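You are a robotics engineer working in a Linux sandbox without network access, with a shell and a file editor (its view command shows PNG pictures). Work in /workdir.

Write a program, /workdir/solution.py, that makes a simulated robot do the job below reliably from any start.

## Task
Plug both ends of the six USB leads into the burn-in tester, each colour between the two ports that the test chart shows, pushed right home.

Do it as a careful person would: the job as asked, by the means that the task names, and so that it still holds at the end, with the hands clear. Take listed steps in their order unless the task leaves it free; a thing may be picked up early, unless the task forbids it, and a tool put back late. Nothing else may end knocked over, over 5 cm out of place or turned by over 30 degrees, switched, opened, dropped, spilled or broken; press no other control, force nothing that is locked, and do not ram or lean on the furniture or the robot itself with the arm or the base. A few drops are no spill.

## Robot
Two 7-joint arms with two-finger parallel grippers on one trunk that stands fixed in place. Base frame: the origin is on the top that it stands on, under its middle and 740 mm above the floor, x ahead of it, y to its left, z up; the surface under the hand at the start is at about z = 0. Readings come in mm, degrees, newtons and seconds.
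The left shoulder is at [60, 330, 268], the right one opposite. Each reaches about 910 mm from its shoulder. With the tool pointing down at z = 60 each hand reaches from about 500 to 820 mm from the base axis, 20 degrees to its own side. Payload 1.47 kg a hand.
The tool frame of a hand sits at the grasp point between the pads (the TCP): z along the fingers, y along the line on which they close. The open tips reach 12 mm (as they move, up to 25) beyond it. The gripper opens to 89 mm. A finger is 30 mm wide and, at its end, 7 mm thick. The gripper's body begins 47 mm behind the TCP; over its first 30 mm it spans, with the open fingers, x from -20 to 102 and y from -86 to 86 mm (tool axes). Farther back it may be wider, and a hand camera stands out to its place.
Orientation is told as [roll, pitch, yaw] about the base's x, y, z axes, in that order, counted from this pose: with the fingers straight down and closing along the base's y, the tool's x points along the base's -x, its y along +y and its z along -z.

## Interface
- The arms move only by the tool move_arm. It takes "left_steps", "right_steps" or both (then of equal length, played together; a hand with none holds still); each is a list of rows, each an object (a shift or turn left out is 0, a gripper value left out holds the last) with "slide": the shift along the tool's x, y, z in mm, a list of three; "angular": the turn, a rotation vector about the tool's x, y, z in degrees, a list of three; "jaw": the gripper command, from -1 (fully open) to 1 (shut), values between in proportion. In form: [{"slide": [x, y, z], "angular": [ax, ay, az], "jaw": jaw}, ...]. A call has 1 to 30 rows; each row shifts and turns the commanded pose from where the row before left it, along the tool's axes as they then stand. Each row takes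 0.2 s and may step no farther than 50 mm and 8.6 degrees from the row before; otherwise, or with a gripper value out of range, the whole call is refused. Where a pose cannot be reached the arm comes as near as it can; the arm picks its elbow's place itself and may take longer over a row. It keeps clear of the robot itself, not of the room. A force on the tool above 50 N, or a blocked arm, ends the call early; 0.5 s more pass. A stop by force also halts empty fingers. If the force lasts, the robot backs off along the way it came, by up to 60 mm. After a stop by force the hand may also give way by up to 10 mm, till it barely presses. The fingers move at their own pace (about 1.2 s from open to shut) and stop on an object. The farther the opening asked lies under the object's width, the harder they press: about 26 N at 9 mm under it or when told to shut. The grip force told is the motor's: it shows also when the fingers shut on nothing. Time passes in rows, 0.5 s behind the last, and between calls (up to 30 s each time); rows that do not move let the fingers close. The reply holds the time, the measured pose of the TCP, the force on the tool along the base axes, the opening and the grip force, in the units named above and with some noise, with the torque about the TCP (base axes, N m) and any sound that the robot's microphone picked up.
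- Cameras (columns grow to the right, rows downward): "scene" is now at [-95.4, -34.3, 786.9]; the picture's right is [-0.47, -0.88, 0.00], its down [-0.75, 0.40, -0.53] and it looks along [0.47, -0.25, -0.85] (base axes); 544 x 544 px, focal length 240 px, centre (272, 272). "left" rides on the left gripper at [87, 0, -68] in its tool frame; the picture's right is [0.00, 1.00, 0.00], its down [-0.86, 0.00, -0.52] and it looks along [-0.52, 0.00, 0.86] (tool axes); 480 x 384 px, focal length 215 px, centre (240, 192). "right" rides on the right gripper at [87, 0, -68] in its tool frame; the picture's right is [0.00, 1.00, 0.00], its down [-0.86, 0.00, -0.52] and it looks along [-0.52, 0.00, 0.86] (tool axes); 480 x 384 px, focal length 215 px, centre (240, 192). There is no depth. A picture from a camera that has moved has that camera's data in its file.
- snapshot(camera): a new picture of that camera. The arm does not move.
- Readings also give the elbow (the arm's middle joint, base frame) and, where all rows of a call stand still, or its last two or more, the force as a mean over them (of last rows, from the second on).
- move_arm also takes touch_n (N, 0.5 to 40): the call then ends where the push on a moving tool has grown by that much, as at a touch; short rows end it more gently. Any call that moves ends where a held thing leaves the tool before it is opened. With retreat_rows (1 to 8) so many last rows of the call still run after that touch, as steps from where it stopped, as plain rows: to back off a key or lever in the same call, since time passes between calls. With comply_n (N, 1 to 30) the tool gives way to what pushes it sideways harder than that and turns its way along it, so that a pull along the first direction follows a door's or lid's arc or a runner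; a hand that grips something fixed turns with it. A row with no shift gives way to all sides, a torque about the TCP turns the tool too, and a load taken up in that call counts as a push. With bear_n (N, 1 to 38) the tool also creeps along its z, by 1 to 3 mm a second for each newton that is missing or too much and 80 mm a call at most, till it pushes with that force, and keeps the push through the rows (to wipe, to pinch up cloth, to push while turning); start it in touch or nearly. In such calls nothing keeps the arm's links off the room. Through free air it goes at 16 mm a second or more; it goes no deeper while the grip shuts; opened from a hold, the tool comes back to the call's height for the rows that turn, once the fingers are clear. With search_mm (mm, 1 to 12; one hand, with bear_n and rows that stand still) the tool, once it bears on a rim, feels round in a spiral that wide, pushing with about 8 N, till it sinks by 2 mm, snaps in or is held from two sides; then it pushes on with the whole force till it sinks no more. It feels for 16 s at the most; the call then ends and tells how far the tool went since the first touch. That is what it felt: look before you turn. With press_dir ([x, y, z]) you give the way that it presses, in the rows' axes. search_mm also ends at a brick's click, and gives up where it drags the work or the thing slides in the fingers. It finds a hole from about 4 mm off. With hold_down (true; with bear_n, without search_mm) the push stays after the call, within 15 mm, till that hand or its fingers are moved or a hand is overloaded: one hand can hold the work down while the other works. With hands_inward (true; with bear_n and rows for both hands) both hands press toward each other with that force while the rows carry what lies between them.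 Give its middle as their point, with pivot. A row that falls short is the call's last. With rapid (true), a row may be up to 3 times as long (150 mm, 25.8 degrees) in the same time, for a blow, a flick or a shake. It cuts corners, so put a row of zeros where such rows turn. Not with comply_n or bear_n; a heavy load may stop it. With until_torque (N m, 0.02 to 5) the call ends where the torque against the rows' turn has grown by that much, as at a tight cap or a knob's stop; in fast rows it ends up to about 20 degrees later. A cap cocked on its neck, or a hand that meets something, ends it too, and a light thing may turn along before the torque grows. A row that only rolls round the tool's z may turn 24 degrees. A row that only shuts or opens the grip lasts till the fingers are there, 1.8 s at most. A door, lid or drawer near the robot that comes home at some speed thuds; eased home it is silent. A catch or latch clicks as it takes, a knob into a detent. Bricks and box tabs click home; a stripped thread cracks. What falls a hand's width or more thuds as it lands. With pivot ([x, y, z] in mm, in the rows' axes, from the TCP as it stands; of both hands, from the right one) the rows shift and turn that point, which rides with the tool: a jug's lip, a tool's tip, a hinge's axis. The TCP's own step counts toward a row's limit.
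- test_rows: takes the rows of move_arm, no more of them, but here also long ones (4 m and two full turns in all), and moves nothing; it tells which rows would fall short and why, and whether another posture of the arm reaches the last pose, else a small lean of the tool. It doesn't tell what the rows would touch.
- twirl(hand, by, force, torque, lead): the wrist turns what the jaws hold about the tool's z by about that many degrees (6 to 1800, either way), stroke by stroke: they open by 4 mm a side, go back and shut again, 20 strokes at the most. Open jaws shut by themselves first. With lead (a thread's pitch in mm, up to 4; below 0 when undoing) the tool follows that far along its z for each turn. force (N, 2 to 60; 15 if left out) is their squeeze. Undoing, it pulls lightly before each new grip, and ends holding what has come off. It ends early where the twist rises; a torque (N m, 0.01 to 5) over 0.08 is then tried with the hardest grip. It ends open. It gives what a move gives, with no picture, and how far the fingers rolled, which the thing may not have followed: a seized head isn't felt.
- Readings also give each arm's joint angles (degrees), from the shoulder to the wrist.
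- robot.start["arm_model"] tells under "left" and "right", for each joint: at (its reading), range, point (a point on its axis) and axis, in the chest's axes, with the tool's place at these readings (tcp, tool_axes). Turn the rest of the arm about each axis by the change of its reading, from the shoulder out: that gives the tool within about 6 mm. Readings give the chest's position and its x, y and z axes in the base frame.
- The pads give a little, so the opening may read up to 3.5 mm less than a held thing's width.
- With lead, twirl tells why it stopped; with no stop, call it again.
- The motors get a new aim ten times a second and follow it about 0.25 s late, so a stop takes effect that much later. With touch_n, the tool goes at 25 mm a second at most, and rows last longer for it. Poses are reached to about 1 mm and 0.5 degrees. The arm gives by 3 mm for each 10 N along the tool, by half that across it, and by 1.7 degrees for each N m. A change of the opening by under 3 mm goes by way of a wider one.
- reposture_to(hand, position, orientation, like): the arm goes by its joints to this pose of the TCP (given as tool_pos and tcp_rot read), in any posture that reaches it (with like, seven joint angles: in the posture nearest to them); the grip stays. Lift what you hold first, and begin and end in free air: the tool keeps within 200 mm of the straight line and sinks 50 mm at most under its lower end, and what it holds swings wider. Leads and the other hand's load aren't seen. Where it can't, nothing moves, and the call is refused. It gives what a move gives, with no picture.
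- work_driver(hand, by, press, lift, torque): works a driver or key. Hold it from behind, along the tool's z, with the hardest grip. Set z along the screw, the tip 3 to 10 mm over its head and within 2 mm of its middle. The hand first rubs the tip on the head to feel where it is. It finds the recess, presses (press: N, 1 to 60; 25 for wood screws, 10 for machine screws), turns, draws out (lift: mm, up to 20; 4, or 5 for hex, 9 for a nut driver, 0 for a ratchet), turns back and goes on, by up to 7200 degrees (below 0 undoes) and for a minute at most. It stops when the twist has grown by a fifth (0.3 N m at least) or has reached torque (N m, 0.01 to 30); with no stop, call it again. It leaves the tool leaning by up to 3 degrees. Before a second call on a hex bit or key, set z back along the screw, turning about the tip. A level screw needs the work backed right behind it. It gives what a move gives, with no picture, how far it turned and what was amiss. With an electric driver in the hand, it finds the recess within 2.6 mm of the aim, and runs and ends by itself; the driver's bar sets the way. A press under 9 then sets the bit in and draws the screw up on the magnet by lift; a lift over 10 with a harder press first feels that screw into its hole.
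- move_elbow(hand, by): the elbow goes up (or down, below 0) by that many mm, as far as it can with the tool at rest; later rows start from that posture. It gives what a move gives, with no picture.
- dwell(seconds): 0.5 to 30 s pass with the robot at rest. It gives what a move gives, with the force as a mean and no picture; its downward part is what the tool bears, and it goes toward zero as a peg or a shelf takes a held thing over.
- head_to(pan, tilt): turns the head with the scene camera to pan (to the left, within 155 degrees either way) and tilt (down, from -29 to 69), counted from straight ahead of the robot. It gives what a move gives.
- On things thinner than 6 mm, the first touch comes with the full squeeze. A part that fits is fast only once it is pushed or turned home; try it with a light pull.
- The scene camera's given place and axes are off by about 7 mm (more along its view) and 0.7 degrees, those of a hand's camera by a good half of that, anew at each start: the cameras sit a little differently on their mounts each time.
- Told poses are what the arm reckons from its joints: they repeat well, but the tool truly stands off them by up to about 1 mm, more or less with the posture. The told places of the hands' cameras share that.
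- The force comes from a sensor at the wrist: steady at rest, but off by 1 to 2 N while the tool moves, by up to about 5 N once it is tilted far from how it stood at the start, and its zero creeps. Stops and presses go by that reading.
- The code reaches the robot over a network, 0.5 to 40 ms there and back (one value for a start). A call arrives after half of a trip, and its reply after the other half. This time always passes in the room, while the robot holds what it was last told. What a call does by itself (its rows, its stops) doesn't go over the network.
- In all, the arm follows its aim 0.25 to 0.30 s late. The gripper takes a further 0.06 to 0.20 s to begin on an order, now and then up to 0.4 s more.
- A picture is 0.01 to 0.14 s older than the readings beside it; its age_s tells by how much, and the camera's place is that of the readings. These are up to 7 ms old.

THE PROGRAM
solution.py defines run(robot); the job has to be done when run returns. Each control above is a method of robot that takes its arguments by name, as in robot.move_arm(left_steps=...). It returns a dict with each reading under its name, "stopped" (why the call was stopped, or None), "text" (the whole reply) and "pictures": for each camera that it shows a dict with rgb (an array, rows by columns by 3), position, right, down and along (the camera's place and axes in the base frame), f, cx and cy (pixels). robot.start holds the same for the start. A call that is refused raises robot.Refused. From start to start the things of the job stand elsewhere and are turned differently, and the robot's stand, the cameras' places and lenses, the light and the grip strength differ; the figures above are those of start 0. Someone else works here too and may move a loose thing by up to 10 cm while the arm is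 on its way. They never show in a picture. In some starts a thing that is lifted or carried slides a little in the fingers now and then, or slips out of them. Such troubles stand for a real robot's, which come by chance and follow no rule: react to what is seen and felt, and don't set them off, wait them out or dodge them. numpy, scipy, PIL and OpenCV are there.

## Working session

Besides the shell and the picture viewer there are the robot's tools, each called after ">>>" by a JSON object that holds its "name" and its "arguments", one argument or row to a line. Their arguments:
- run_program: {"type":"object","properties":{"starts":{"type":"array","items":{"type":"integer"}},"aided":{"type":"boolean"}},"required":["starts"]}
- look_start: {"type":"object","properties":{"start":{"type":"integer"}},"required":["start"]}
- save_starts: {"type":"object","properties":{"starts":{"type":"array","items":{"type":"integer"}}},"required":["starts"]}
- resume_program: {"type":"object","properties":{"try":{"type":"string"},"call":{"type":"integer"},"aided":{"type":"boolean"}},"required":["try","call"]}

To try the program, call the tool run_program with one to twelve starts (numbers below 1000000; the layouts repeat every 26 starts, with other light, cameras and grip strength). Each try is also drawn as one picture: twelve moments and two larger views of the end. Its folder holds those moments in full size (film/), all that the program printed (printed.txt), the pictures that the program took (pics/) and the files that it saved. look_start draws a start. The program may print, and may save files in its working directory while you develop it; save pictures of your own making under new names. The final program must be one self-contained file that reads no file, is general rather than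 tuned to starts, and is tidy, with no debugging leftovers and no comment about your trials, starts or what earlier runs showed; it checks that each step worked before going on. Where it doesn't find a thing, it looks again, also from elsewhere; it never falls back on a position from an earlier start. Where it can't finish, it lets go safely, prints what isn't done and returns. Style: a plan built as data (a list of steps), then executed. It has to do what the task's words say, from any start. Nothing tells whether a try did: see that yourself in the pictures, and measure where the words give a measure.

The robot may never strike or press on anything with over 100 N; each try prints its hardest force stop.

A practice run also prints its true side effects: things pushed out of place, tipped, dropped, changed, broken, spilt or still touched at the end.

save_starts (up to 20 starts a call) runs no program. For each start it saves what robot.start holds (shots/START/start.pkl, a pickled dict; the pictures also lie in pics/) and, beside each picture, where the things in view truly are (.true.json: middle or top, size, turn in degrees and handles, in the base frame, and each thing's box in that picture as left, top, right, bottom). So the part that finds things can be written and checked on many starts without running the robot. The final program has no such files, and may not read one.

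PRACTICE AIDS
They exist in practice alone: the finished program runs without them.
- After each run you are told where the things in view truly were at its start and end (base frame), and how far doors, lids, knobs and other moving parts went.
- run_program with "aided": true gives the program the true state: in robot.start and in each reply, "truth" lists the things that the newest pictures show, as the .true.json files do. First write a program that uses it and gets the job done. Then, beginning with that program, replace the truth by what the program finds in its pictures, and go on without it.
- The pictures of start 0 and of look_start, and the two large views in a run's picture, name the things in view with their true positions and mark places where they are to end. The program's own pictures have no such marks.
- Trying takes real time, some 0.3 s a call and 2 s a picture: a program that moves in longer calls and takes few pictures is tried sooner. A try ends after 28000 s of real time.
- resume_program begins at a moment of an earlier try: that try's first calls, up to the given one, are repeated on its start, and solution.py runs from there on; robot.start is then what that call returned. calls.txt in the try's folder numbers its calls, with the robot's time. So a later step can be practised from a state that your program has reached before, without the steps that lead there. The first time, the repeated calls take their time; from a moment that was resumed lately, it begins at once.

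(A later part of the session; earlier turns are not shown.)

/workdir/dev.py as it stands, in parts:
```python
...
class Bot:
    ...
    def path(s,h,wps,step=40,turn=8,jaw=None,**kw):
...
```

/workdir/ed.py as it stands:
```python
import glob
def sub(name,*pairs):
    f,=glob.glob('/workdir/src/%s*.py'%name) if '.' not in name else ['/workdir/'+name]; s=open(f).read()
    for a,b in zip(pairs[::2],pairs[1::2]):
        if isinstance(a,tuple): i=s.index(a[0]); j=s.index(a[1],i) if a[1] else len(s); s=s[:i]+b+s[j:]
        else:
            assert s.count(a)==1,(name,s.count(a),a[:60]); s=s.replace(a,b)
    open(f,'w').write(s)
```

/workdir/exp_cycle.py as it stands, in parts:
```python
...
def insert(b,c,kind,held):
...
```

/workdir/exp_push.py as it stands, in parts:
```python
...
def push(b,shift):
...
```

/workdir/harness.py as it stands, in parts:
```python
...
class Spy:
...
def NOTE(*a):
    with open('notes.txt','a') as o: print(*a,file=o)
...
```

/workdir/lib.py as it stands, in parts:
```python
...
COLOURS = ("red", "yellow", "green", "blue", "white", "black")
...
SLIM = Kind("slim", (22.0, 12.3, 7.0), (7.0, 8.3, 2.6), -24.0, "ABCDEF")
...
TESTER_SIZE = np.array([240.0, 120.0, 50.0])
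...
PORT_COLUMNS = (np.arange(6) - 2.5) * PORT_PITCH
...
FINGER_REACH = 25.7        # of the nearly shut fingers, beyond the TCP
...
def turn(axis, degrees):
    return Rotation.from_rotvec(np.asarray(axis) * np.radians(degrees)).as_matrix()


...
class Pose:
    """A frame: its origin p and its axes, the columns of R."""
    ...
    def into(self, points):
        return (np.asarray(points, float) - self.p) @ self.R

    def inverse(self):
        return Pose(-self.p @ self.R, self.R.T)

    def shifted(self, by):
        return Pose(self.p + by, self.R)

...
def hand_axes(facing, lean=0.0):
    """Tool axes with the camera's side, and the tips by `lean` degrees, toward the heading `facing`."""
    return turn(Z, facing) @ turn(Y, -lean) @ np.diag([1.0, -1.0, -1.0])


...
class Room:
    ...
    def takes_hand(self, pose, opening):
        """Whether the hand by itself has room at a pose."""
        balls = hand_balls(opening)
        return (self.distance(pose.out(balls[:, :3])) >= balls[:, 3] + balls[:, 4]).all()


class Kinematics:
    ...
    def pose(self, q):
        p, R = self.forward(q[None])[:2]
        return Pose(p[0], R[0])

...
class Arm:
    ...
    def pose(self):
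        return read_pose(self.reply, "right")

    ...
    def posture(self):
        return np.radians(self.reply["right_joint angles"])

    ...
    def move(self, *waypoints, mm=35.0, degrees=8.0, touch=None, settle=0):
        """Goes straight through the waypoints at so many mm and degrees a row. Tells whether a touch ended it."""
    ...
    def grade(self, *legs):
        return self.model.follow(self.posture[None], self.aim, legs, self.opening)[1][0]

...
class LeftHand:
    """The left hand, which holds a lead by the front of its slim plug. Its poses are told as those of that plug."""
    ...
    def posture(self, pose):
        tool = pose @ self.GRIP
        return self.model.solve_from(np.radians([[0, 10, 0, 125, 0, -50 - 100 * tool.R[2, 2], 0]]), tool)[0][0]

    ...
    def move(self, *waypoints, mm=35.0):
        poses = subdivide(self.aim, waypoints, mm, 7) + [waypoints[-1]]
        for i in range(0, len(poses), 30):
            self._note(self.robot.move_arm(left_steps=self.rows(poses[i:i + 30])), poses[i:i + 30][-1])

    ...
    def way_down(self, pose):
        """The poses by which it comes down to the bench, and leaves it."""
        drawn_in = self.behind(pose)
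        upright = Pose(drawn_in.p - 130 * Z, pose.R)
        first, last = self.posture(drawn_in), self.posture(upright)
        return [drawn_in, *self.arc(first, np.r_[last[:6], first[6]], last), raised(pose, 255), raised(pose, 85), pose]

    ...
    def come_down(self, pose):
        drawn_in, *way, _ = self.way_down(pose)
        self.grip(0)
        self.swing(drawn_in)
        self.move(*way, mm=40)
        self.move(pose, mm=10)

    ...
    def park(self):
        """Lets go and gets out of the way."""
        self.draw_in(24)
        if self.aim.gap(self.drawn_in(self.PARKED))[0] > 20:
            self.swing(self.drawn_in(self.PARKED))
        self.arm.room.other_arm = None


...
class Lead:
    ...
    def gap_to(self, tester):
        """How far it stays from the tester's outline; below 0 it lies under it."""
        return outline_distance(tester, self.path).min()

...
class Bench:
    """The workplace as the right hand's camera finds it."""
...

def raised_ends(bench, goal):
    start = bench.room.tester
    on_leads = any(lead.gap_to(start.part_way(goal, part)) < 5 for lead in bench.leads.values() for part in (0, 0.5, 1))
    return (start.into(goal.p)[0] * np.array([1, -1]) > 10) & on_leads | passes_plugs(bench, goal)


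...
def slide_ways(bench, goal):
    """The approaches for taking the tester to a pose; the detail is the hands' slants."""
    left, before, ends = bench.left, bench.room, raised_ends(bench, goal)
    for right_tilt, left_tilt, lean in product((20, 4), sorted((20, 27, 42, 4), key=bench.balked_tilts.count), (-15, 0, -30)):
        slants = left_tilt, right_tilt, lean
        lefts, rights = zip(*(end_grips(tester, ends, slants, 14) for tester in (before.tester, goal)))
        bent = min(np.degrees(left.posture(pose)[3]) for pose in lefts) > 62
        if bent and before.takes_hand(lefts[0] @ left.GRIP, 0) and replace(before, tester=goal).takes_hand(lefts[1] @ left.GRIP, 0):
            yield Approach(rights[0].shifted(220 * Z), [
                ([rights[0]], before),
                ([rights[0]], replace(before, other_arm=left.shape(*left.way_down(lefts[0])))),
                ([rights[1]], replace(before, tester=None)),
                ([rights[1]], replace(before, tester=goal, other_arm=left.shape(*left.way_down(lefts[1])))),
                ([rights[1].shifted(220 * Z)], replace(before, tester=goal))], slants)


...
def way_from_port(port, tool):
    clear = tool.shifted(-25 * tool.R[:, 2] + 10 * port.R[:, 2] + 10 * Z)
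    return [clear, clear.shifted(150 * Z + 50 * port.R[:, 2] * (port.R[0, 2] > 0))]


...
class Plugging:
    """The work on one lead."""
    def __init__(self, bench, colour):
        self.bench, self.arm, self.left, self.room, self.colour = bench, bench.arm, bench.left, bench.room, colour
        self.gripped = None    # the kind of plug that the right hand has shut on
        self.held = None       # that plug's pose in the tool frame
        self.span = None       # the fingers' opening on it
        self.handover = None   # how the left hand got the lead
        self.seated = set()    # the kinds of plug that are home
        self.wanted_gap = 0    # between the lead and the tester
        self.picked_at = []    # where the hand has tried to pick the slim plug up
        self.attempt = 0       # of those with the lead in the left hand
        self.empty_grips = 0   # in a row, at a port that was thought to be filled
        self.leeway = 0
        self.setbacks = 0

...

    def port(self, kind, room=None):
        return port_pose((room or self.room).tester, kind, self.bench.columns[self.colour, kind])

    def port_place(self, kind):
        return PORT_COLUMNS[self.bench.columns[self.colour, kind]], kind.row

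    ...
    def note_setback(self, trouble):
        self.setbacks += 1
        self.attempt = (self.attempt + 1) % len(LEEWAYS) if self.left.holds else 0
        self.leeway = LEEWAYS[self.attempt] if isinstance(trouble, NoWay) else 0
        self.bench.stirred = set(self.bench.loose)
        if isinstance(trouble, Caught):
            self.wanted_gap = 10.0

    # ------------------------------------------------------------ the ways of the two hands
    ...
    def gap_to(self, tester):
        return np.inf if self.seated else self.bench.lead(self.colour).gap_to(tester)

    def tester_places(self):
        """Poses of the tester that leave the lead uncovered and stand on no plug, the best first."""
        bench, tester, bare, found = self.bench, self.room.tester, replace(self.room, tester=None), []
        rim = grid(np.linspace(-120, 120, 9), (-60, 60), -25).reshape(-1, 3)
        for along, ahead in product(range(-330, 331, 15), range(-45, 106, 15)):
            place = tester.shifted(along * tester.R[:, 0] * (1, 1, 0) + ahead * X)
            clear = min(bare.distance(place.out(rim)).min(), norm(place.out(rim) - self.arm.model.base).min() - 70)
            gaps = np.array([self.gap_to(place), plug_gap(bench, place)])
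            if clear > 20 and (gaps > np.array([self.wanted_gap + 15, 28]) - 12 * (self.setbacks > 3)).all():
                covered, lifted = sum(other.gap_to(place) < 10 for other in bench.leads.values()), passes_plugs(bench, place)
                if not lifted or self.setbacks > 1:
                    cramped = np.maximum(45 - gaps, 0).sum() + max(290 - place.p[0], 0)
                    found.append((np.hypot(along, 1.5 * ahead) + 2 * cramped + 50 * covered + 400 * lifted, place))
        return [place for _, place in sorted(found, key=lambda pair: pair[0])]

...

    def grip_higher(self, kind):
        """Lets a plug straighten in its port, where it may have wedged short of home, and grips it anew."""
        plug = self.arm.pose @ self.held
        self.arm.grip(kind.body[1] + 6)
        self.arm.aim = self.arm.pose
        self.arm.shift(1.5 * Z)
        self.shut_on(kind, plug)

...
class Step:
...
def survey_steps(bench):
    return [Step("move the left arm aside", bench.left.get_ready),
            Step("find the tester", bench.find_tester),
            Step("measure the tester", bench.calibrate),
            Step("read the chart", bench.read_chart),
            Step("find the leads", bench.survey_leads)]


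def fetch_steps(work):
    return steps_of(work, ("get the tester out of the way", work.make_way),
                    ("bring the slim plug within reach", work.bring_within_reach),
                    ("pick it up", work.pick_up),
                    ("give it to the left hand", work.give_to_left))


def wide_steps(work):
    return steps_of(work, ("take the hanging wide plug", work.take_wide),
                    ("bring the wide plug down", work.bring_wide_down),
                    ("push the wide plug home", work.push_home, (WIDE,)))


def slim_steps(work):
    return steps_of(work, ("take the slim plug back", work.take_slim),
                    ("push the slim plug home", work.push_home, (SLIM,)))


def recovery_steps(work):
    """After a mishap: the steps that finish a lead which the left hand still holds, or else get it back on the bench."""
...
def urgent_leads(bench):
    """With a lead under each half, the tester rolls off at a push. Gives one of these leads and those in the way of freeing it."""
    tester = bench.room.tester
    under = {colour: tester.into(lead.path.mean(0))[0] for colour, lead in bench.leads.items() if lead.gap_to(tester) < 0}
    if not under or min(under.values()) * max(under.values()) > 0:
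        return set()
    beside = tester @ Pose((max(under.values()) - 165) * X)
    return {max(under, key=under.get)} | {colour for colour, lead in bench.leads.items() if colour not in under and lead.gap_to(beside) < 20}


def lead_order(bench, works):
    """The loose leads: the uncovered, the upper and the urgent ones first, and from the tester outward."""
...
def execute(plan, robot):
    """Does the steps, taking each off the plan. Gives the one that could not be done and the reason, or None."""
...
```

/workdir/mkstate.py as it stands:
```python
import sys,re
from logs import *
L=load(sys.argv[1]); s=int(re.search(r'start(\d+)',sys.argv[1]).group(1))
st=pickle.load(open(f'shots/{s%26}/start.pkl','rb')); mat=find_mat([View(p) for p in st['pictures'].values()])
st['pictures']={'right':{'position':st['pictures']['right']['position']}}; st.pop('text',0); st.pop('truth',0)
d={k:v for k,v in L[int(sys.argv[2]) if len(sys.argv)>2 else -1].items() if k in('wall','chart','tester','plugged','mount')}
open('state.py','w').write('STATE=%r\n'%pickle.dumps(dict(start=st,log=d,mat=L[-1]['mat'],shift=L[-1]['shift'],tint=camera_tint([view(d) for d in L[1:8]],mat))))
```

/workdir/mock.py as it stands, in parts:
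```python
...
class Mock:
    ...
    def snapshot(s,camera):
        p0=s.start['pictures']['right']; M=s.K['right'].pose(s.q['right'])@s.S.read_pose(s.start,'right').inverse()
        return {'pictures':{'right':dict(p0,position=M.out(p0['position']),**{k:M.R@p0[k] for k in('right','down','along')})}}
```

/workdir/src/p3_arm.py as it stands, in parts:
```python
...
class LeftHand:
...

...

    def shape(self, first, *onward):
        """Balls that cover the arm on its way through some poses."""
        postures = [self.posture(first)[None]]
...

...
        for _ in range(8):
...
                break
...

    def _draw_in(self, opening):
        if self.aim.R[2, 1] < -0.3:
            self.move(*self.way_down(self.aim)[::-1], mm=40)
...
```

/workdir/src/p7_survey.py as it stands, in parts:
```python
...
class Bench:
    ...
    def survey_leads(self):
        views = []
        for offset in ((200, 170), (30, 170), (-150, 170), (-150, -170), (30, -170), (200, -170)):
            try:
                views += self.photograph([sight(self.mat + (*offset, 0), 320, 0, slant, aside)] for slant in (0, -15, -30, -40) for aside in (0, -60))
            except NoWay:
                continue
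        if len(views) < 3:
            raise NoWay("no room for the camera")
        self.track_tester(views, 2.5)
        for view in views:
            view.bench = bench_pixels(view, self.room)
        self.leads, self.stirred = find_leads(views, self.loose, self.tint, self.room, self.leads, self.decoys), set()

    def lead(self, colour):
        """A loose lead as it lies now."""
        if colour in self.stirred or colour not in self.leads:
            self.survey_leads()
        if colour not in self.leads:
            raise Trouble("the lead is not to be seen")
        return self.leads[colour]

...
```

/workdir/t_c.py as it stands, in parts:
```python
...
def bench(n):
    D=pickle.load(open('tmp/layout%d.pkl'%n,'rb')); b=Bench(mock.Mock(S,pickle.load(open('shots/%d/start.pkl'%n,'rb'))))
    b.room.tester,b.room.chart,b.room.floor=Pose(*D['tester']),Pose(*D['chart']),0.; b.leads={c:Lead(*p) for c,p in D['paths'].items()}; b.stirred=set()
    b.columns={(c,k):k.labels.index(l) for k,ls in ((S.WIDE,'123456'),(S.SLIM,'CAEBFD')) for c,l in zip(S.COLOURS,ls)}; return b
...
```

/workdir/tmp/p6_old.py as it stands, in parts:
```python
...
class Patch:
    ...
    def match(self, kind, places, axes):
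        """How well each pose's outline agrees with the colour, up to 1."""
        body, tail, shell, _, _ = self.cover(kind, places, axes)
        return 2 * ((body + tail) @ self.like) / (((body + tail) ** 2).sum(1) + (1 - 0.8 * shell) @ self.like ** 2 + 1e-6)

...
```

```bash
cd /workdir && cp -r src tmp/src_053 && cp solution.py tmp/final_053.py && cat > t_slim.py <<'P'
import glob,re,collections,numpy as np
rows=[]
for f in sorted(glob.glob('runs/04[1-9]*/notes.txt')+glob.glob('runs/050*/notes.txt')):
    L=int(re.search(r'start(\d+)',f).group(1))%26; slid=False
    for l in open(f):
        if l.startswith('slid '): slid=True
        m=re.match(r"(\w+) slim (\S+) (\S+) \['(.*?)'\] \[(.*)\]",l)
        if m: rows.append((f[5:17],L,slid,m.group(1),float(m.group(2)),float(m.group(3)),m.group(4),[float(x) for x in m.group(5).split()]))
print(len(rows))
def st(name,R):
    miss=[r for r in R if r[4]<=2.5]
    print(name,len(R),'rim',len(miss),'failed',sum('snap' not in r[6] for r in R))
roll=lambda r:r[1] in(0,14,15,19) and not r[2]
st('rollers',[r for r in rows if roll(r)]); st('others',[r for r in rows if not roll(r)])
for c in ('red','yellow','green','blue','white','black'): st(c,[r for r in rows if r[3]==c and not roll(r)])
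for r in rows:
    if r[4]<=2.5 and (roll(r) or r[0]>='048'): print(*r)
P
python t_slim.py; sed -n 282,429p src/p3_arm.py
```

```text
508
rollers 135 rim 123 failed 55
others 373 rim 363 failed 37
red 69 rim 68 failed 3
yellow 56 rim 55 failed 3
green 59 rim 57 failed 10
blue 60 rim 59 failed 8
white 63 rim 59 failed 10
black 66 rim 65 failed 3
042_start156 0 False blue 0.8 6.9 snap [-0.7, -4.8]
042_start170 14 False white 2.2 9.4 snap [-0.3, -2.5]
042_start170 14 False green 2.2 2.4  [-5.7, 0.7]
042_start170 14 False green 2.5 3.1  [-1.8, -8.1]
042_start171 15 False black -4.6 3.1 snap [-1.0, -1.8]
042_start171 15 False blue -2.8 4.1 snap [1.5, -1.5]
042_start171 15 False green -2.5 5.0 snap [1.9, -1.0]
042_start175 19 False blue 0.2 6.5 snap [4.5, -6.0]
042_start175 19 False yellow -2.3 4.6 snap [4.3, -7.8]
045_start208 0 False blue 0.3 6.2 snap [1.9, -9.2]
045_start208 0 False white -0.9 15.1  [-4.3, -4.5]
045_start208 0 False green -0.2 7.3 snap [-3.1, -11.1]
045_start208 0 False yellow 0.2 7.1 snap [2.2, -4.5]
045_start222 14 False white -1.4 0.9  [-6.5, -9.0]
045_start222 14 False white -1.4 0.5  [-5.1, -6.3]
045_start222 14 False white -2.0 -2.0  [-4.8, 1.4]
045_start222 14 False white -2.5 5.1 snap [-5.3, -7.6]
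045_start222 14 False yellow -1.8 -2.2  [-6.4, 3.6]
045_start222 14 False yellow -1.9 7.1 snap [10.5, 1.5]
045_start222 14 False green -1.3 4.8 snap [-1.7, -9.7]
045_start222 14 False blue -1.1 1.1  [4.3, -4.8]
045_start222 14 False blue -0.1 8.0 snap [2.8, -1.7]
045_start223 15 False black -1.9 6.3 snap [-0.1, 1.4]
045_start223 15 False blue -1.0 5.8 snap [0.5, -0.7]
045_start223 15 False yellow -5.3 3.2 snap [-0.3, -7.3]
045_start223 15 False green -0.7 5.5 snap [0.4, 0.2]
045_start227 19 False blue -1.6 15.0  [7.6, 1.6]
045_start227 19 False yellow -1.3 0.7  [6.1, 1.9]
045_start227 19 False yellow -1.2 9.0 snap [8.5, -6.1]
045_start227 19 False green -0.6 7.2 snap [-1.9, -8.4]
045_start227 19 False white -1.4 0.8  [-2.4, -5.6]
045_start227 19 False white -1.9 7.1 snap [-4.1, -3.1]
046_start234 0 False blue -1.7 4.9 snap [0.6, -8.5]
046_start234 0 False white -0.1 6.4 snap [-4.9, -5.7]
046_start234 0 False green 0.0 6.7 snap [-0.6, -9.1]
046_start234 0 False yellow -1.5 5.5 snap [1.9, -6.9]
046_start248 14 False white -0.5 6.5 snap [-1.8, -10.0]
046_start248 14 False yellow -2.5 3.8 snap [0.6, -6.5]
046_start248 14 False green -0.4 5.6 snap [-3.7, -8.0]
046_start248 14 False blue -0.8 5.5 snap [-0.2, -8.8]
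046_start249 15 False yellow 1.4 7.7 snap [0.8, -6.6]
046_start249 15 False blue -0.0 7.2 snap [-0.2, -0.6]
046_start249 15 False green -0.9 5.5 snap [0.1, -0.1]
046_start253 19 False blue -0.3 5.5 snap [1.9, -5.3]
046_start253 19 False green -1.9 4.1 snap [-0.3, -5.2]
046_start253 19 False yellow -1.7 5.2 snap [4.3, -7.7]
047_start275 15 False yellow -2.5 5.1 snap [1.0, -3.9]
047_start275 15 False blue -0.9 6.1 snap [0.8, -2.7]
047_start275 15 False green -1.6 5.5 snap [0.9, -1.0]
047_start279 19 False blue 0.4 6.7 snap [3.0, -5.9]
047_start279 19 False green -2.0 15.7  [-3.2, -11.3]
047_start279 19 False white 0.4 7.1 snap [-2.4, -9.6]
047_start279 19 False yellow -2.2 16.5  [13.7, -12.0]
047_start279 19 False green -0.1 5.9 snap [-0.6, -6.2]
048_start286 0 False blue -2.0 4.3 snap [0.1, -3.2]
048_start286 0 False white 0.1 5.7 snap [-3.2, -4.6]
048_start286 0 False green 0.4 6.2 snap [0.4, -6.9]
048_start286 0 False yellow -2.3 4.2 snap [0.7, -6.3]
048_start286 0 True black -1.6 4.6 snap [0.2, -0.8]
048_start286 0 True red 0.5 6.4 snap [0.4, -0.9]
048_start290 4 False white 0.0 6.0 snap [-4.0, -5.4]
048_start290 4 False yellow -0.7 14.5  [-3.9, -1.6]
048_start290 4 False blue 1.3 7.2 snap [3.9, -5.2]
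048_start290 4 False green 1.1 6.7  [-7.1, -10.0]
048_start290 4 False green 1.9 4.0  [3.6, -4.8]
048_start290 4 False yellow 1.3 7.1 snap [6.2, -6.4]
048_start290 4 False green -0.1 7.1 snap [-2.5, -12.4]
048_start294 8 False red 0.5 6.7 snap [0.1, 1.2]
048_start294 8 False white -1.8 5.4 snap [0.2, 0.4]
048_start294 8 False yellow -3.6 3.1 snap [0.1, -1.1]
048_start294 8 False blue -2.0 4.5 snap [0.2, -1.4]
048_start294 8 False green -1.6 5.7 snap [0.9, -2.5]
048_start294 8 True black -3.3 3.2 snap [0.6, -2.1]
048_start295 9 False white 0.7 6.7 snap [-0.5, -1.9]
048_start295 9 True green -0.2 5.9 snap [-5.6, -6.0]
048_start295 9 True yellow -1.0 7.3 snap [-0.4, -1.8]
048_start295 9 True blue -1.9 5.6 snap [-1.5, -2.1]
048_start295 9 True black -0.0 6.2 snap [-0.3, -1.2]
048_start295 9 True red -1.3 5.1 snap [-0.4, 0.7]
048_start298 12 True red -2.5 4.6 snap [0.2, -0.6]
048_start298 12 True white -2.2 4.7 snap [0.3, -0.4]
048_start298 12 True yellow -2.0 5.2 snap [-0.2, -2.1]
048_start298 12 True black -2.8 4.5 snap [-0.1, -1.0]
048_start298 12 True blue -1.8 5.5 snap [0.0, -0.6]
048_start298 12 True green -1.8 5.7 snap [-0.0, 0.3]
048_start300 14 False white -4.5 6.5  [5.6, -9.3]
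048_start300 14 False white -1.4 6.9  [4.3, -5.3]
048_start300 14 False white -0.5 7.3  [3.4, 2.5]
048_start300 14 False white 0.1 7.7  [3.4, -6.8]
048_start300 14 False yellow -4.2 -0.8  [-4.2, -5.7]
048_start300 14 False yellow -1.6 2.9  [3.1, -4.4]
048_start300 14 True white -1.0 5.8 snap [0.9, -3.3]
048_start300 14 True black -2.3 4.3 snap [0.7, -5.0]
048_start300 14 True green -2.6 6.9 snap [-0.6, -2.3]
048_start300 14 True yellow -3.1 4.8 snap [-0.9, -2.1]
048_start300 14 True blue -2.7 7.0 snap [-0.8, -3.6]
048_start300 14 True red -2.6 5.5 snap [-0.2, -1.7]
048_start301 15 False black 1.3 7.3 snap [0.6, -0.6]
048_start301 15 False yellow -1.4 4.2 snap [0.4, -5.1]
048_start301 15 False blue -1.1 5.3 snap [0.6, -1.4]
048_start301 15 False green -2.9 4.1 snap [1.1, -0.5]
048_start301 15 True red -2.1 3.5 snap [1.2, 0.3]
048_start301 15 True white 0.0 5.7 snap [0.6, -1.3]
048_start305 19 False blue 0.1 6.3 snap [2.1, -4.8]
048_start305 19 False green -0.2 6.3 snap [-0.7, -6.6]
048_start305 19 False white -2.1 14.9  [1.0, -4.9]
048_start305 19 False yellow -0.1 6.0 snap [5.1, -6.4]
048_start305 19 True black -0.0 6.5 snap [0.6, -1.3]
048_start305 19 True red -0.3 6.9 snap [0.3, -1.5]
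048_start306 20 False yellow -2.6 5.2 snap [3.1, -3.9]
048_start306 20 False white -2.5 4.0 snap [0.9, -3.7]
048_start306 20 False black -0.1 5.8 snap [-0.4, -0.8]
048_start306 20 False green -3.1 3.3 snap [0.3, -2.3]
048_start306 20 False blue -1.4 5.5 snap [0.7, 1.1]
048_start306 20 True red -1.0 5.4 snap [0.4, -0.0]
048_start316 4 False white 0.9 7.4 snap [0.8, -0.4]
048_start316 4 False yellow -1.1 4.8 snap [3.5, -3.8]
048_start316 4 False blue -0.1 5.9 snap [3.5, -4.9]
048_start316 4 False green 0.8 7.2 snap [0.4, -2.7]
048_start316 4 True red -0.9 5.5 snap [-0.0, -0.8]
048_start327 15 False black -2.2 5.3 snap [-0.1, -1.7]
048_start327 15 False yellow -0.3 0.9  [1.6, 4.5]
048_start327 15 False yellow 0.7 7.7 snap [0.7, -4.1]
048_start327 15 False blue 1.5 8.2 snap [-0.8, -3.6]
048_start327 15 False green -1.1 5.9 snap [-0.2, -2.6]
048_start327 15 True red 0.5 6.5 snap [-0.4, -1.3]
048_start327 15 True white -1.2 6.0 snap [-0.4, -2.8]
048_start331 19 False blue -0.7 5.4 snap [3.1, -5.7]
048_start331 19 False green -1.5 4.6 snap [-0.8, -5.7]
048_start331 19 False white 0.6 6.6 snap [-3.2, -5.9]
048_start331 19 False yellow -0.7 5.6 snap [3.6, -6.8]
048_start331 19 True black 0.0 5.7 snap [-0.6, -0.1]
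048_start331 19 True red -0.1 5.7 snap [0.2, -1.3]
049_start286 0 False blue -1.5 -1.0  [-0.4, -4.1]
049_start286 0 False blue -1.4 -1.0  [-0.9, -3.5]
049_start286 0 False blue -0.4 2.0  [-0.4, 2.1]
049_start286 0 False blue -1.5 -0.8  [1.6, -1.9]
049_start286 0 False blue -1.3 -0.7  [-2.3, -2.7]
049_start286 0 False blue -1.5 -1.0  [-0.2, -6.3]
049_start286 0 False blue -1.6 -0.9  [2.2, -1.1]
049_start286 0 False blue -1.5 -1.4  [-2.4, 0.6]
049_start286 0 False blue -1.6 -1.2  [0.0, 1.9]
049_start286 0 False blue -1.5 -0.9  [2.3, -5.4]
049_start286 0 False blue -1.5 -1.0  [-1.7, -5.4]
049_start300 14 False white -2.7 -2.1  [0.7, -3.4]
049_start300 14 False white -2.7 -2.2  [-0.5, -4.3]
049_start300 14 False white -2.9 -2.1  [-0.7, -0.6]
049_start300 14 False white -0.9 4.3 snap [0.5, -6.0]
049_start300 14 False yellow -3.4 3.6 snap [1.0, -7.0]
049_start300 14 False green -4.3 -3.5  [-0.5, -4.0]
049_start300 14 False green -3.3 -0.3  [-0.4, -3.6]
049_start300 14 False green -4.1 -3.5  [-0.5, -1.9]
049_start300 14 False green -2.5 1.6  [1.1, -3.2]
049_start300 14 False blue -4.5 3.6 snap [-0.1, -6.3]
049_start305 19 False blue -1.5 5.9 snap [0.9, -6.0]
049_start305 19 False green -0.6 -0.1  [-0.1, -1.8]
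049_start305 19 False green -0.6 0.8  [-0.8, -3.4]
049_start305 19 False green -0.9 -0.2  [0.3, 0.6]
049_start305 19 False green -0.8 -0.3  [1.6, -1.8]
049_start305 19 False green 0.6 7.1 snap [-3.3, -5.3]
049_start305 19 False white -1.0 -0.8  [1.4, -1.0]
049_start305 19 False white -0.9 13.8  [0.3, -5.7]
050_start338 0 False white -0.1 6.0 snap [-4.4, -5.3]
050_start338 0 False green -3.4 2.8 snap [-0.5, -6.9]
050_start338 0 True black -1.4 5.9 snap [-0.1, -3.4]
050_start338 0 True blue -1.2 5.9 snap [-0.3, -1.1]
050_start338 0 True yellow -1.6 5.1 snap [-0.3, -0.4]
050_start338 0 True red -0.6 5.4 snap [0.2, -0.4]
050_start341 3 False white -1.5 4.8 snap [1.3, -2.0]
050_start341 3 False blue -0.3 6.3 snap [-0.1, -2.8]
050_start341 3 False green 1.3 7.5 snap [0.6, -1.5]
050_start341 3 False yellow 1.4 6.8 snap [0.3, -1.6]
050_start341 3 False black -0.9 5.6 snap [0.5, -3.4]
050_start341 3 True red -1.1 5.5 snap [0.5, -3.1]
050_start342 4 True black 1.3 7.6 snap [-0.2, -1.4]
050_start342 4 True white -0.9 6.7 snap [-0.0, -1.7]
050_start342 4 True yellow -0.5 7.6 snap [-0.5, -1.6]
050_start342 4 True blue -3.0 4.5 snap [0.1, -2.9]
050_start342 4 True green -1.2 5.0 snap [0.3, -1.0]
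050_start342 4 True red -0.6 7.8 snap [-0.0, 0.4]
050_start346 8 False red 0.0 6.8 snap [0.1, -2.1]
050_start346 8 False white -1.1 5.2 snap [0.9, -0.9]
050_start346 8 False yellow -2.9 5.5 snap [-0.1, -1.0]
050_start346 8 False blue 0.5 6.3 snap [0.1, -0.7]
050_start346 8 False green -1.4 5.3 snap [0.6, -1.2]
050_start346 8 True black 0.2 6.5 snap [0.2, -0.6]
050_start347 9 False white -0.5 6.1 snap [-1.4, -0.2]
050_start347 9 True green 0.3 6.7 snap [-0.8, -2.1]
050_start347 9 True black -0.7 5.7 snap [-0.7, 0.3]
050_start347 9 True yellow -1.3 6.9 snap [-1.9, -2.0]
050_start347 9 True blue -0.6 4.9  [1.9, 0.3]
050_start347 9 True blue -0.2 5.0  [-0.7, 5.8]
050_start347 9 True blue 2.3 6.4  [0.7, 10.6]
050_start347 9 True red 0.2 6.8 snap [-0.4, -0.5]
050_start347 9 True blue -0.9 6.0 snap [-0.7, -1.0]
050_start352 14 False white -1.3 5.5 snap [-2.5, -8.4]
050_start352 14 True black -3.1 4.2 snap [-0.2, -0.1]
050_start352 14 True yellow -1.3 6.0 snap [0.2, 1.4]
050_start352 14 True green -1.8 4.9 snap [-0.1, -3.3]
050_start352 14 True blue -3.0 5.3 snap [1.4, -0.9]
050_start352 14 True red -1.1 4.6 snap [0.2, -0.3]
050_start353 15 False black -0.0 5.9 snap [-0.7, -0.6]
050_start353 15 False yellow -1.7 5.0 snap [-0.2, -4.4]
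050_start353 15 False blue -0.9 5.7 snap [-0.5, -2.0]
050_start353 15 False green -1.7 5.2 snap [-0.0, -1.5]
050_start353 15 True red -0.8 5.5 snap [0.6, -0.6]
050_start353 15 True white -0.4 5.8 snap [0.6, -1.5]
050_start356 18 False yellow 0.1 7.0 snap [-0.1, -0.3]
050_start356 18 False red -0.8 5.6 snap [0.1, -0.8]
050_start356 18 False white 0.7 6.6 snap [0.2, -0.3]
050_start356 18 False blue 0.2 6.3 snap [-0.7, 0.2]
050_start356 18 False green -2.5 4.2 snap [-0.0, 0.3]
050_start356 18 True black -1.0 5.9 snap [-0.3, -1.0]
050_start357 19 False green -1.1 5.7 snap [-0.3, -4.3]
050_start357 19 False white -0.8 6.1 snap [-6.9, -10.8]
050_start357 19 True black -2.0 5.5 snap [0.4, -1.8]
050_start357 19 True blue 0.2 6.5 snap [-1.2, -1.6]
050_start357 19 True yellow -1.1 5.0 snap [-0.9, -2.5]
050_start357 19 True red -0.9 5.5 snap [0.0, -2.8]
050_start364 0 False white 0.0 5.8 snap [-4.2, -5.7]
050_start364 0 False green -1.1 4.9 snap [-0.5, -9.2]
050_start364 0 True black -1.1 5.4 snap [0.4, -1.4]
050_start364 0 True blue -0.5 6.9 snap [0.4, -1.8]
050_start364 0 True yellow -1.3 6.0 snap [0.7, -1.4]
050_start364 0 True red -1.3 4.8 snap [1.0, -1.1]
050_start368 4 True black 0.4 6.2 snap [0.5, -1.4]
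050_start368 4 True white 0.1 6.0 snap [0.8, -1.9]
050_start368 4 True yellow -2.1 6.1 snap [-0.1, -2.2]
050_start368 4 True blue 0.2 6.8 snap [1.2, -1.5]
050_start368 4 True green -2.1 5.1 snap [0.0, -1.0]
050_start368 4 True red 0.9 7.7 snap [0.1, -2.8]
050_start383 19 False green -0.7 5.7 snap [-0.2, -5.5]
050_start383 19 False white -1.6 14.9  [-1.6, -2.1]
050_start383 19 True black -1.2 5.3 snap [-0.2, -0.1]
050_start383 19 True blue -0.7 6.8 snap [-0.2, -1.4]
050_start383 19 True yellow -0.4 5.3 snap [-0.5, -0.3]
class LeftHand:
    """The left hand, which holds a lead by the front of its slim plug. Its poses are told as those of that plug."""

    GRIP = Pose((FINGER_HALF_WIDTH - 4.5, 9 - FINGER_REACH, 0), np.column_stack([X, -Z, Y]))    # in the plug's frame
    HEIGHT = 440.0
    PARKED = 15.0    # the arm's heading when it is out of the way

    def __init__(self, arm):
        self.arm, self.robot, self.model = arm, arm.robot, Kinematics(arm.robot.start, "left")
        self.aim = self.pose

    @property
    def pose(self):
        return read_pose(self.arm.reply, "left") @ self.GRIP.inverse()

    @property
    def opening(self):
        return self.arm.reply["left_width"]

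    @property
    def force(self):
        return np.array(self.arm.reply["left_wrist_force"])

    @property
    def holds(self):
        return abs(self.opening - SLIM.body[2]) < 2

    def station(self, place, height=HEIGHT, dip=0.0, reach=(560, 850)):
        """The pose over a place, or as near as suits the arm, with the arm pointing straight at it."""
        out = (place - self.model.base) * (1, 1, 0)
        return Pose(self.model.base + unit(out) * np.clip(norm(out), *reach) + height * Z, turn(Z, heading(out) - 90) @ turn(Y, dip))

    def drawn_in(self, bearing):
        return self.station(self.model.base + toward(bearing), 510, reach=(440, 440))

    def behind(self, pose, aside=0.0):
        """Where it is drawn in before it reaches for a pose: not so far round that it would brush the right shoulder."""
        return self.drawn_in(max(heading(pose.p - self.model.base), -58) + aside)

    def posture(self, pose):
        tool = pose @ self.GRIP
        return self.model.solve_from(np.radians([[0, 10, 0, 125, 0, -50 - 100 * tool.R[2, 2], 0]]), tool)[0][0]

    def shape(self, first, *onward):
        """Balls that cover the arm on its way through some poses."""
        postures = [self.posture(first)[None]]
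        for pose in subdivide(first, onward, 60, 20):
            postures.append(self.model.solve(postures[-1], pose @ self.GRIP, 4)[0])
        centres, radii = self.model.balls(np.concatenate(postures), 12.0)
        radii[:len(ARM_BALLS)] += 10
        kept = np.unique(np.round(centres / radii[:, None] * 2).reshape(-1, 3), axis=0, return_index=True)[1]
        return centres.reshape(-1, 3)[kept], np.tile(radii, len(postures))[kept]

    def _note(self, reply, aim):
        stopped, self.aim = self.arm.note(reply), aim
        if stopped or aim.gap(self.pose)[0] > 10 + norm(self.force):
            self.aim = self.pose
            raise Trouble(f"the left arm was stopped ({stopped})") if stopped else FellShort("the left arm fell short of its way")

    def rows(self, poses):
        return rows_along(self.aim @ self.GRIP, [pose @ self.GRIP for pose in poses])

    def move(self, *waypoints, mm=35.0):
        poses = subdivide(self.aim, waypoints, mm, 7) + [waypoints[-1]]
        for i in range(0, len(poses), 30):
            self._note(self.robot.move_arm(left_steps=self.rows(poses[i:i + 30])), poses[i:i + 30][-1])

    def move_with_right(self, pose, waypoints, mm=18.0):
        """Goes to a pose while the right hand goes through its waypoints."""
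        arm = self.arm
        right = subdivide(arm.aim, waypoints, mm, 7)
        left = [self.aim.part_way(pose, (k + 1) / len(right)) for k in range(len(right))]
        for i in range(0, len(right), 30):
            reply = self.robot.move_arm(left_steps=self.rows(left[i:i + 30]), right_steps=rows_along(arm.aim, right[i:i + 30]))
            arm.aim = read_pose(reply, "right") if reply["stopped"] else right[i:i + 30][-1]
            self._note(reply, left[i:i + 30][-1])

    def grip(self, opening):
        self._note(self.robot.move_arm(left_steps=[jaw_row(opening)]), self.aim)
        return self.opening

    def swing(self, pose):
        """Goes to a pose by the joints, which also sets the elbow upright."""
        self._note(self.robot.reposture_to(hand="left", **pose_arguments(pose @ self.GRIP), like=np.degrees(self.posture(pose)).tolist()), pose)

    def arc(self, *postures):
        """The poses that the hand passes when the joints turn evenly from each posture to the next."""
        line = np.concatenate([np.linspace(a, b, 5)[1:] for a, b in zip(postures, postures[1:])])
        return [self.model.pose(q) @ self.GRIP.inverse() for q in line]

    def get_ready(self):
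        self.grip(24)
        self.move(Pose((420, 120, 440), self.aim.R), mm=44)
        self.move(*self.arc(np.radians(self.arm.reply["left_joint angles"]), self.posture(self.drawn_in(self.PARKED))), mm=44)
        self.swing(self.drawn_in(self.PARKED))

    def way_in(self, pose):
        """The poses by which it comes to a station, and leaves it."""
        return [self.behind(pose, 25), self.behind(pose), pose @ Pose((9, -40, 0)), pose]

    def way_down(self, pose):
        """The poses by which it comes down to the bench, and leaves it."""
        drawn_in = self.behind(pose)
        upright = Pose(drawn_in.p - 130 * Z, pose.R)
        first, last = self.posture(drawn_in), self.posture(upright)
        return [drawn_in, *self.arc(first, np.r_[last[:6], first[6]], last), raised(pose, 255), raised(pose, 85), pose]

    def come(self, pose):
        _, drawn_in, before, _ = self.way_in(pose)
        self.arm.room.other_arm = self.shape(pose)
        self.swing(drawn_in)
        self.move(before, mm=44)
        self.move(pose @ Pose(8 * X), pose @ Pose(8 * X), pose, mm=15)

    def come_down(self, pose):
        drawn_in, *way, _ = self.way_down(pose)
        self.grip(0)
        self.swing(drawn_in)
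        self.move(*way, mm=40)
        self.move(pose, mm=10)

    def _draw_in(self, opening):
        if self.aim.R[2, 1] < -0.3:
            self.move(*self.way_down(self.aim)[::-1], mm=40)
        self.grip(opening)
        if self.aim.gap(self.behind(self.aim))[0] > 20:
            _, drawn_in, before, _ = self.way_in(self.aim)
            self.move(self.aim @ Pose(6 * X), before, before, drawn_in, mm=44)

    def draw_in(self, opening):
        """Where the two arms have come too near to move on, first this one gives room, and then both."""
        for both in (False, True):
            with suppress(FellShort):
                return self._draw_in(opening)
            with suppress(FellShort):
                self.move(self.aim.shifted((35, 45, 0)))
            if both:
                self.arm.keep_clear(self.shape(self.aim))
        return self._draw_in(opening)

    def park(self):
        """Lets go and gets out of the way."""
        self.draw_in(24)
        if self.aim.gap(self.drawn_in(self.PARKED))[0] > 20:
            self.swing(self.drawn_in(self.PARKED))
        self.arm.room.other_arm = None
```

```bash
cd /workdir && export OMP_NUM_THREADS=1 OPENBLAS_NUM_THREADS=1; python - <<'P'
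from ed import sub
sub('p8c',"""        self.wanted_gap = 0    # between the lead and the tester
""","""        self.caught = False    # whether the lead has ever failed to come along
""",
"""    def port(self, kind, room=None):
""",'''    @property
    def wanted_gap(self):
        """Between the lead and the tester, whose edge may still pinch a lead that has lain under it."""
        return 10 if self.caught else 5 * (self.colour in self.bench.trapped and not self.setbacks)

    def port(self, kind, room=None):
''',
"""        if isinstance(trouble, Caught):
            self.wanted_gap = 10.0
""","""        self.caught |= isinstance(trouble, Caught)
""",
"np.array([self.wanted_gap + 15, 28])","np.array([15 + 10 * self.caught, 28])",
"""    def grip_higher(self, kind):
""",'''    def steady_tester(self):
        """Sets the left hand on the tester's free end, if that would roll along while the slim plug seeks its port."""
        arm, left, room, port = self.arm, self.left, self.room, self.port(SLIM)
        if not rollers(self.bench) or min(u for u, _ in [*room.plugged, self.port_place(SLIM)]) < PORT_COLUMNS[2]:
            return
        home = port @ self.held.inverse()
        for tilt in (27, 20, 42, 4):
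            spot = end_rest(room.tester, tilt)
            beside = replace(room, other_arm=left.shape(*left.way_down(spot)))
            if left.is_bent_at(spot) and arm.grade(([arm.aim, home, *way_from_port(port, home)], beside)) > 2.5:
                room.other_arm = beside.other_arm
                left.come_down(spot.shifted(6 * Z))
                left.bear_down(9)
                return

    def grip_higher(self, kind):
''')
sub('p8a',"""def raised_ends(bench, goal):
""",'''def rollers(bench):
    """With a lead under each half, the tester rolls off at a push. Gives the places of such leads along it."""
    tester = bench.room.tester
    under = {colour: tester.into(lead.path.mean(0))[0] for colour, lead in bench.leads.items() if lead.gap_to(tester) < 0}
    return under if under and min(under.values()) * max(under.values()) <= 0 else {}


def end_rest(tester, tilt):
    """The left hand's pose with its fingertips on the top, between the first ports and the end."""
    tool = tester @ Pose((11 - TESTER_SIZE[0] / 2) * X, turn(Y, -tilt) @ hand_axes(90)) @ Pose((0, 7, -FINGER_REACH))
    return tool @ LeftHand.GRIP.inverse()


def raised_ends(bench, goal):
''',
"""        bent = min(np.degrees(left.posture(pose)[3]) for pose in lefts) > 62
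""","""        bent = all(left.is_bent_at(pose) for pose in lefts)
""")
sub('p3',"""    def shape(self, first, *onward):
""","""    def is_bent_at(self, pose):
        return np.degrees(self.posture(pose)[3]) > 62

    def shape(self, first, *onward):
""",
"""    def _draw_in(self, opening):
""",'''    def bear_down(self, newtons):
        """Sinks in small steps till it bears so hard on what is under it."""
        unloaded = self.force
        for _ in range(8):
            self.move(self.aim.shifted(-3 * Z))
            if (self.force - unloaded)[2] > newtons:
                break
        NOTE('bear', self.force - unloaded, self.pose.p - self.aim.p)

    def _draw_in(self, opening):
''')
sub('p9','''    """With a lead under each half, the tester rolls off at a push. Gives one of these leads and those in the way of freeing it."""
    tester = bench.room.tester
    under = {colour: tester.into(lead.path.mean(0))[0] for colour, lead in bench.leads.items() if lead.gap_to(tester) < 0}
    if not under or min(under.values()) * max(under.values()) > 0:
        return set()
    beside = tester @''','''    """One of the leads on which the tester rolls, and those in the way of freeing it."""
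    under = rollers(bench)
    if not under:
        return set()
    beside = bench.room.tester @''',
"""                    ("push the slim plug home", work.push_home, (SLIM,)))
""","""                    ("hold the tester still", work.steady_tester),
                    ("push the slim plug home", work.push_home, (SLIM,)),
                    ("move the left arm aside", work.left.park))
""")
sub('p7',"""self.leads, self.decoys), set()
""","""self.leads, self.decoys), set()
        self.trapped |= {colour for colour, lead in self.leads.items() if lead.gap_to(self.room.tester) < 0}
""")
P
sed -n 1,30p src/p7_survey.py; cat build.sh; cat t_mock.py | head -30
```

```text
# ---------------------------------------------------------------- getting to know the workplace

class Bench:
    """The workplace as the right hand's camera finds it."""

    def __init__(self, robot):
        self.robot = robot
        self.mat = find_mat([View(picture) for picture in robot.start["pictures"].values()])
        self.room = Room(self.mat, floor=60.0, chart=chart_pose(self.mat + 180 * X))
        self.arm = Arm(robot, self.room)
        self.left = LeftHand(self.arm)
        self.tint = None        # of the right hand's camera
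        self.columns = None     # of the ports, by colour and kind of plug
        self.home = None        # where the tester belongs
        self.balked_tilts = []  # with which the left hand has not got to the tester's end
        self.loose = list(COLOURS)
        self.leads = {}         # how the loose leads were last seen to lie
        self.stirred = set(COLOURS)    # those that may have moved since
        self.decoys = {colour: [(self.arm.model.base, 70), (np.zeros(3), 50)] for colour in COLOURS}

    def photograph(self, choices):
        """Takes pictures from the first of some series of poses that the arm has room for."""
        for poses in choices:
            try:
                self.arm.go(poses[0], (poses, replace(self.room, shy=True)))
            except (NoWay, FellShort):
                continue
            views = [self.arm.look()]
            for pose in poses[1:]:
                self.arm.move(pose, mm=48, settle=2)
#!/bin/bash
# build.sh [extra files]: concatenates src parts
cd /workdir; cat src/p*.py > lib.py; cat src/p*.py "$@" > solution.py
import sys,os,io,contextlib,traceback,time,pickle
import solution as S, numpy as np, mock
def one(n):
    D=pickle.load(open('tmp/layout%d.pkl'%n,'rb')); tester=S.Pose(*D['tester']); chart=S.Pose(*D['chart']); B=[]
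    R=mock.Mock(S,pickle.load(open('shots/%d/start.pkl'%n,'rb')))
    init=S.Bench.__init__; S.Bench.__init__=lambda b,r:(init(b,r),B.append(b),b.leads.update({c:S.Lead(*p) for c,p in D['paths'].items()}))[0]
    S.search_tester=lambda *a:(B[0].room.tester or tester,1); S.fit_tester=lambda v,t,m=None,f=None:(t,m,99); S.find_chart=lambda *a:(chart,1); fm=S.find_mat; S.find_mat=lambda v:B[0].mat if B else fm(v); S.camera_tint=lambda *a:np.ones(3)
    S.read_chart=lambda *a:{(c,k):k.labels.index(l) for k,ls in ((S.WIDE,'123456'),(S.SLIM,'CAEBFD')) for c,l in zip(S.COLOURS,ls)}
    S.find_leads=lambda *a:dict(B[0].leads); S.bench_pixels=lambda *a:0; S.Arm.look=S._look; S.NOTE=lambda *a:0
    S.match_marks=lambda *a:(np.zeros((0,3)),np.zeros((0,2)))
    S.Bench.locate_slim=lambda b,c:b.leads[c].plug(S.SLIM); S.Bench.locate_hanging=lambda b,c,v,e:(e,1)
    R.held=lambda h:0 if 'tester' in S.TAG[0] else 7 if h=='left' else 16 if 'wide' in S.TAG[0] or 'unplug' in S.TAG[0] else 12.3
    def wrap(o,name,f):
        g=getattr(o,name)
        def h(*a,**k): r=g(*a,**k); f(r,*a); return r
        setattr(o,name,h)
    def entered(r,*a):
        t=S.TAG[0]; c=t[:3]
        if 'reach' in t: g,sh,op,af=r; print(c+':drag(i%d,tilt%d,%d,%d)'%(S.norm(B[0].leads[t.split()[0]].path-g.out((0,0,25))).argmin(),np.degrees(np.arccos(-g.R[2,2]*.99999)),*sh[:2]),end=' ')
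        elif 'slim plug back' in t and not os.environ.get('A'): print(c,end=' ')
        elif 'slim plug back' in t: print(c+':a%d%s'%(round(-np.degrees(np.arcsin(r.R[2,2]))),'' if r.R[2,0]<0 else 'F'),end=' ')
    wrap(S.Arm,'enter',entered); S.NOTE=lambda *a:a[0]=='clear' and a[1]<0 and print('clear%d'%a[1],end=' ') or a[0]=='slide' and print(S.TAG[0][:3]+':%s(%d,%d)%s'%('TILT' if a[2].any() else 'SLIDE',*a[1][:2],'/'.join(map(str,a[3]))),end=' ')
    S.MOST_SETBACKS=int(os.environ.get('MS',2)); wrap(S.Plugging,'note_setback',lambda r,w,t:setattr(w,'setbacks',w.setbacks+2))
    if os.environ.get("INJ"):
        S.MOST_SETBACKS=27; name=os.environ["INJ"]; g=getattr(S.Plugging,name); cnt=[0]
        def bad(w,*a):
            cnt[0]+=1
            if cnt[0]<14 and cnt[0]%int(os.environ.get('K',2)) and (not a or a[0].name==os.environ.get('KIND','slim')): raise S.Trouble('injected')
            return g(w,*a)
        setattr(S.Plugging,name,bad); wrap(S.Plugging,'lay_down',lambda r,w:w.bench.leads.update({w.colour:S.Lead(*D['paths'][w.colour])}))
```

```bash
cd /workdir && export OMP_NUM_THREADS=1 OPENBLAS_NUM_THREADS=1; python - <<'P'
from ed import sub
sub('p7',"""        self.decoys = {colour""","""        self.trapped = set()    # those that have been seen under the tester
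        self.decoys = {colour""")
sub('p8c',"""            if left.is_bent_at(spot) and arm.grade(([arm.aim, home, *way_from_port(port, home)], beside)) > 2.5:
                room.other_arm = beside.other_arm
                left.come_down(spot.shifted(6 * Z))
                left.bear_down(9)
                return
""","""            fits = left.is_bent_at(spot) and replace(room, tester=None).takes_hand(spot @ left.GRIP, 0)
            NOTE('steady', self.colour, tilt, fits, round(arm.grade(([home, *way_from_port(port, home)], beside))), round(arm.grade(([home, *way_from_port(port, home)], room))))
            if fits and arm.grade(([home, *way_from_port(port, home)], beside)) > 2.5:
                room.other_arm = beside.other_arm
                try:
                    left.come_down(spot.shifted(6 * Z))
                    left.bear_down(9)
                except FellShort:
                    left.park()
                return
""")
P
./build.sh harness.py; sed -i "s/S.NOTE=lambda \*a:a\[0\]=='clear'/S.NOTE=lambda *a:a[0]=='steady' and print(a[1:],end=' ') or a[0]=='clear'/" t_mock.py; (timeout 170 python t_mock.py 19 14 > tmp/m1.txt 2>&1 & timeout 170 python t_mock.py 0 3 > tmp/m2.txt 2>&1; wait); cat tmp/m1.txt tmp/m2.txt
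```

```text
19 [cpu 65 t 886 gap 13] green lead: pick it up: the arm has no room for it 62
whi ('white', 27, np.True_, 15, 15) black lead: get the tester out of the way: there is no place for the tester 182
blu yel red:TILT(-2,-90)20/4/-15 red:drag(i8,tilt0,100,40) red put:TILT(2,87)20/4/-15 Not done: the green lead is not plugged in at both ends.
Not done: the black lead is not plugged in at both ends.
14 [cpu 71 t 1011 gap 13] whi ('white', 27, np.True_, 7, 7) bla:TILT(15,89)4/20/-15 bla yel gre blu:drag(i14,tilt6,80,80) blu red:TILT(-31,-177)4/4/-15 red put:SLIDE(16,92)20/4/-15
0 [cpu 75 t 1026 gap 13] whi ('white', 27, np.True_, 3, 3) gre ('green', 27, np.True_, 5, 5) bla:TILT(-27,135)4/20/-15 bla blu yel:drag(i11,tilt0,40,60) yel red:TILT(-6,-240)20/4/-15 red put:SLIDE(33,105)20/4/-15
3 [cpu 59 t 1047 gap 13] whi ('white', 27, np.True_, 15, 15) blu gre yel bla:TILT(-14,45)20/20/-15 bla red:TILT(-17,-90)20/20/-30 red put:SLIDE(31,45)20/20/-30
```

```bash
cd /workdir && cat > exp_steady.py <<'P'
def run(robot):
    robot=Spy(robot); bench=Bench(robot); survey=survey_steps(bench)
    works={c:Plugging(bench,c) for c in COLOURS}
    if all(execute(survey,robot) for _ in range(3)): print('SURVEY FAILED'); return
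    recovery=[]
    for _ in range(3):
        plan=[]
        for c in lead_order(bench,works)[:len(bench.loose)-4]:
            if bench.leads[c].gap_to(bench.room.tester)<0: break
            plan+=fetch_steps(works[c])+wide_steps(works[c])+slim_steps(works[c])
            plan.insert(-2,Step('pic',lambda:(robot.snapshot(camera='left'),robot.snapshot(camera='scene'))))
        mishap=execute(recovery,robot) or execute(plan,robot)
        if mishap is None or 'pick it' not in mishap[0].text: break
        mishap[0].work.note_setback(mishap[1]); recovery=recovery_steps(mishap[0].work)
P
./build.sh harness.py exp_steady.py
```

```text
(no output)
```

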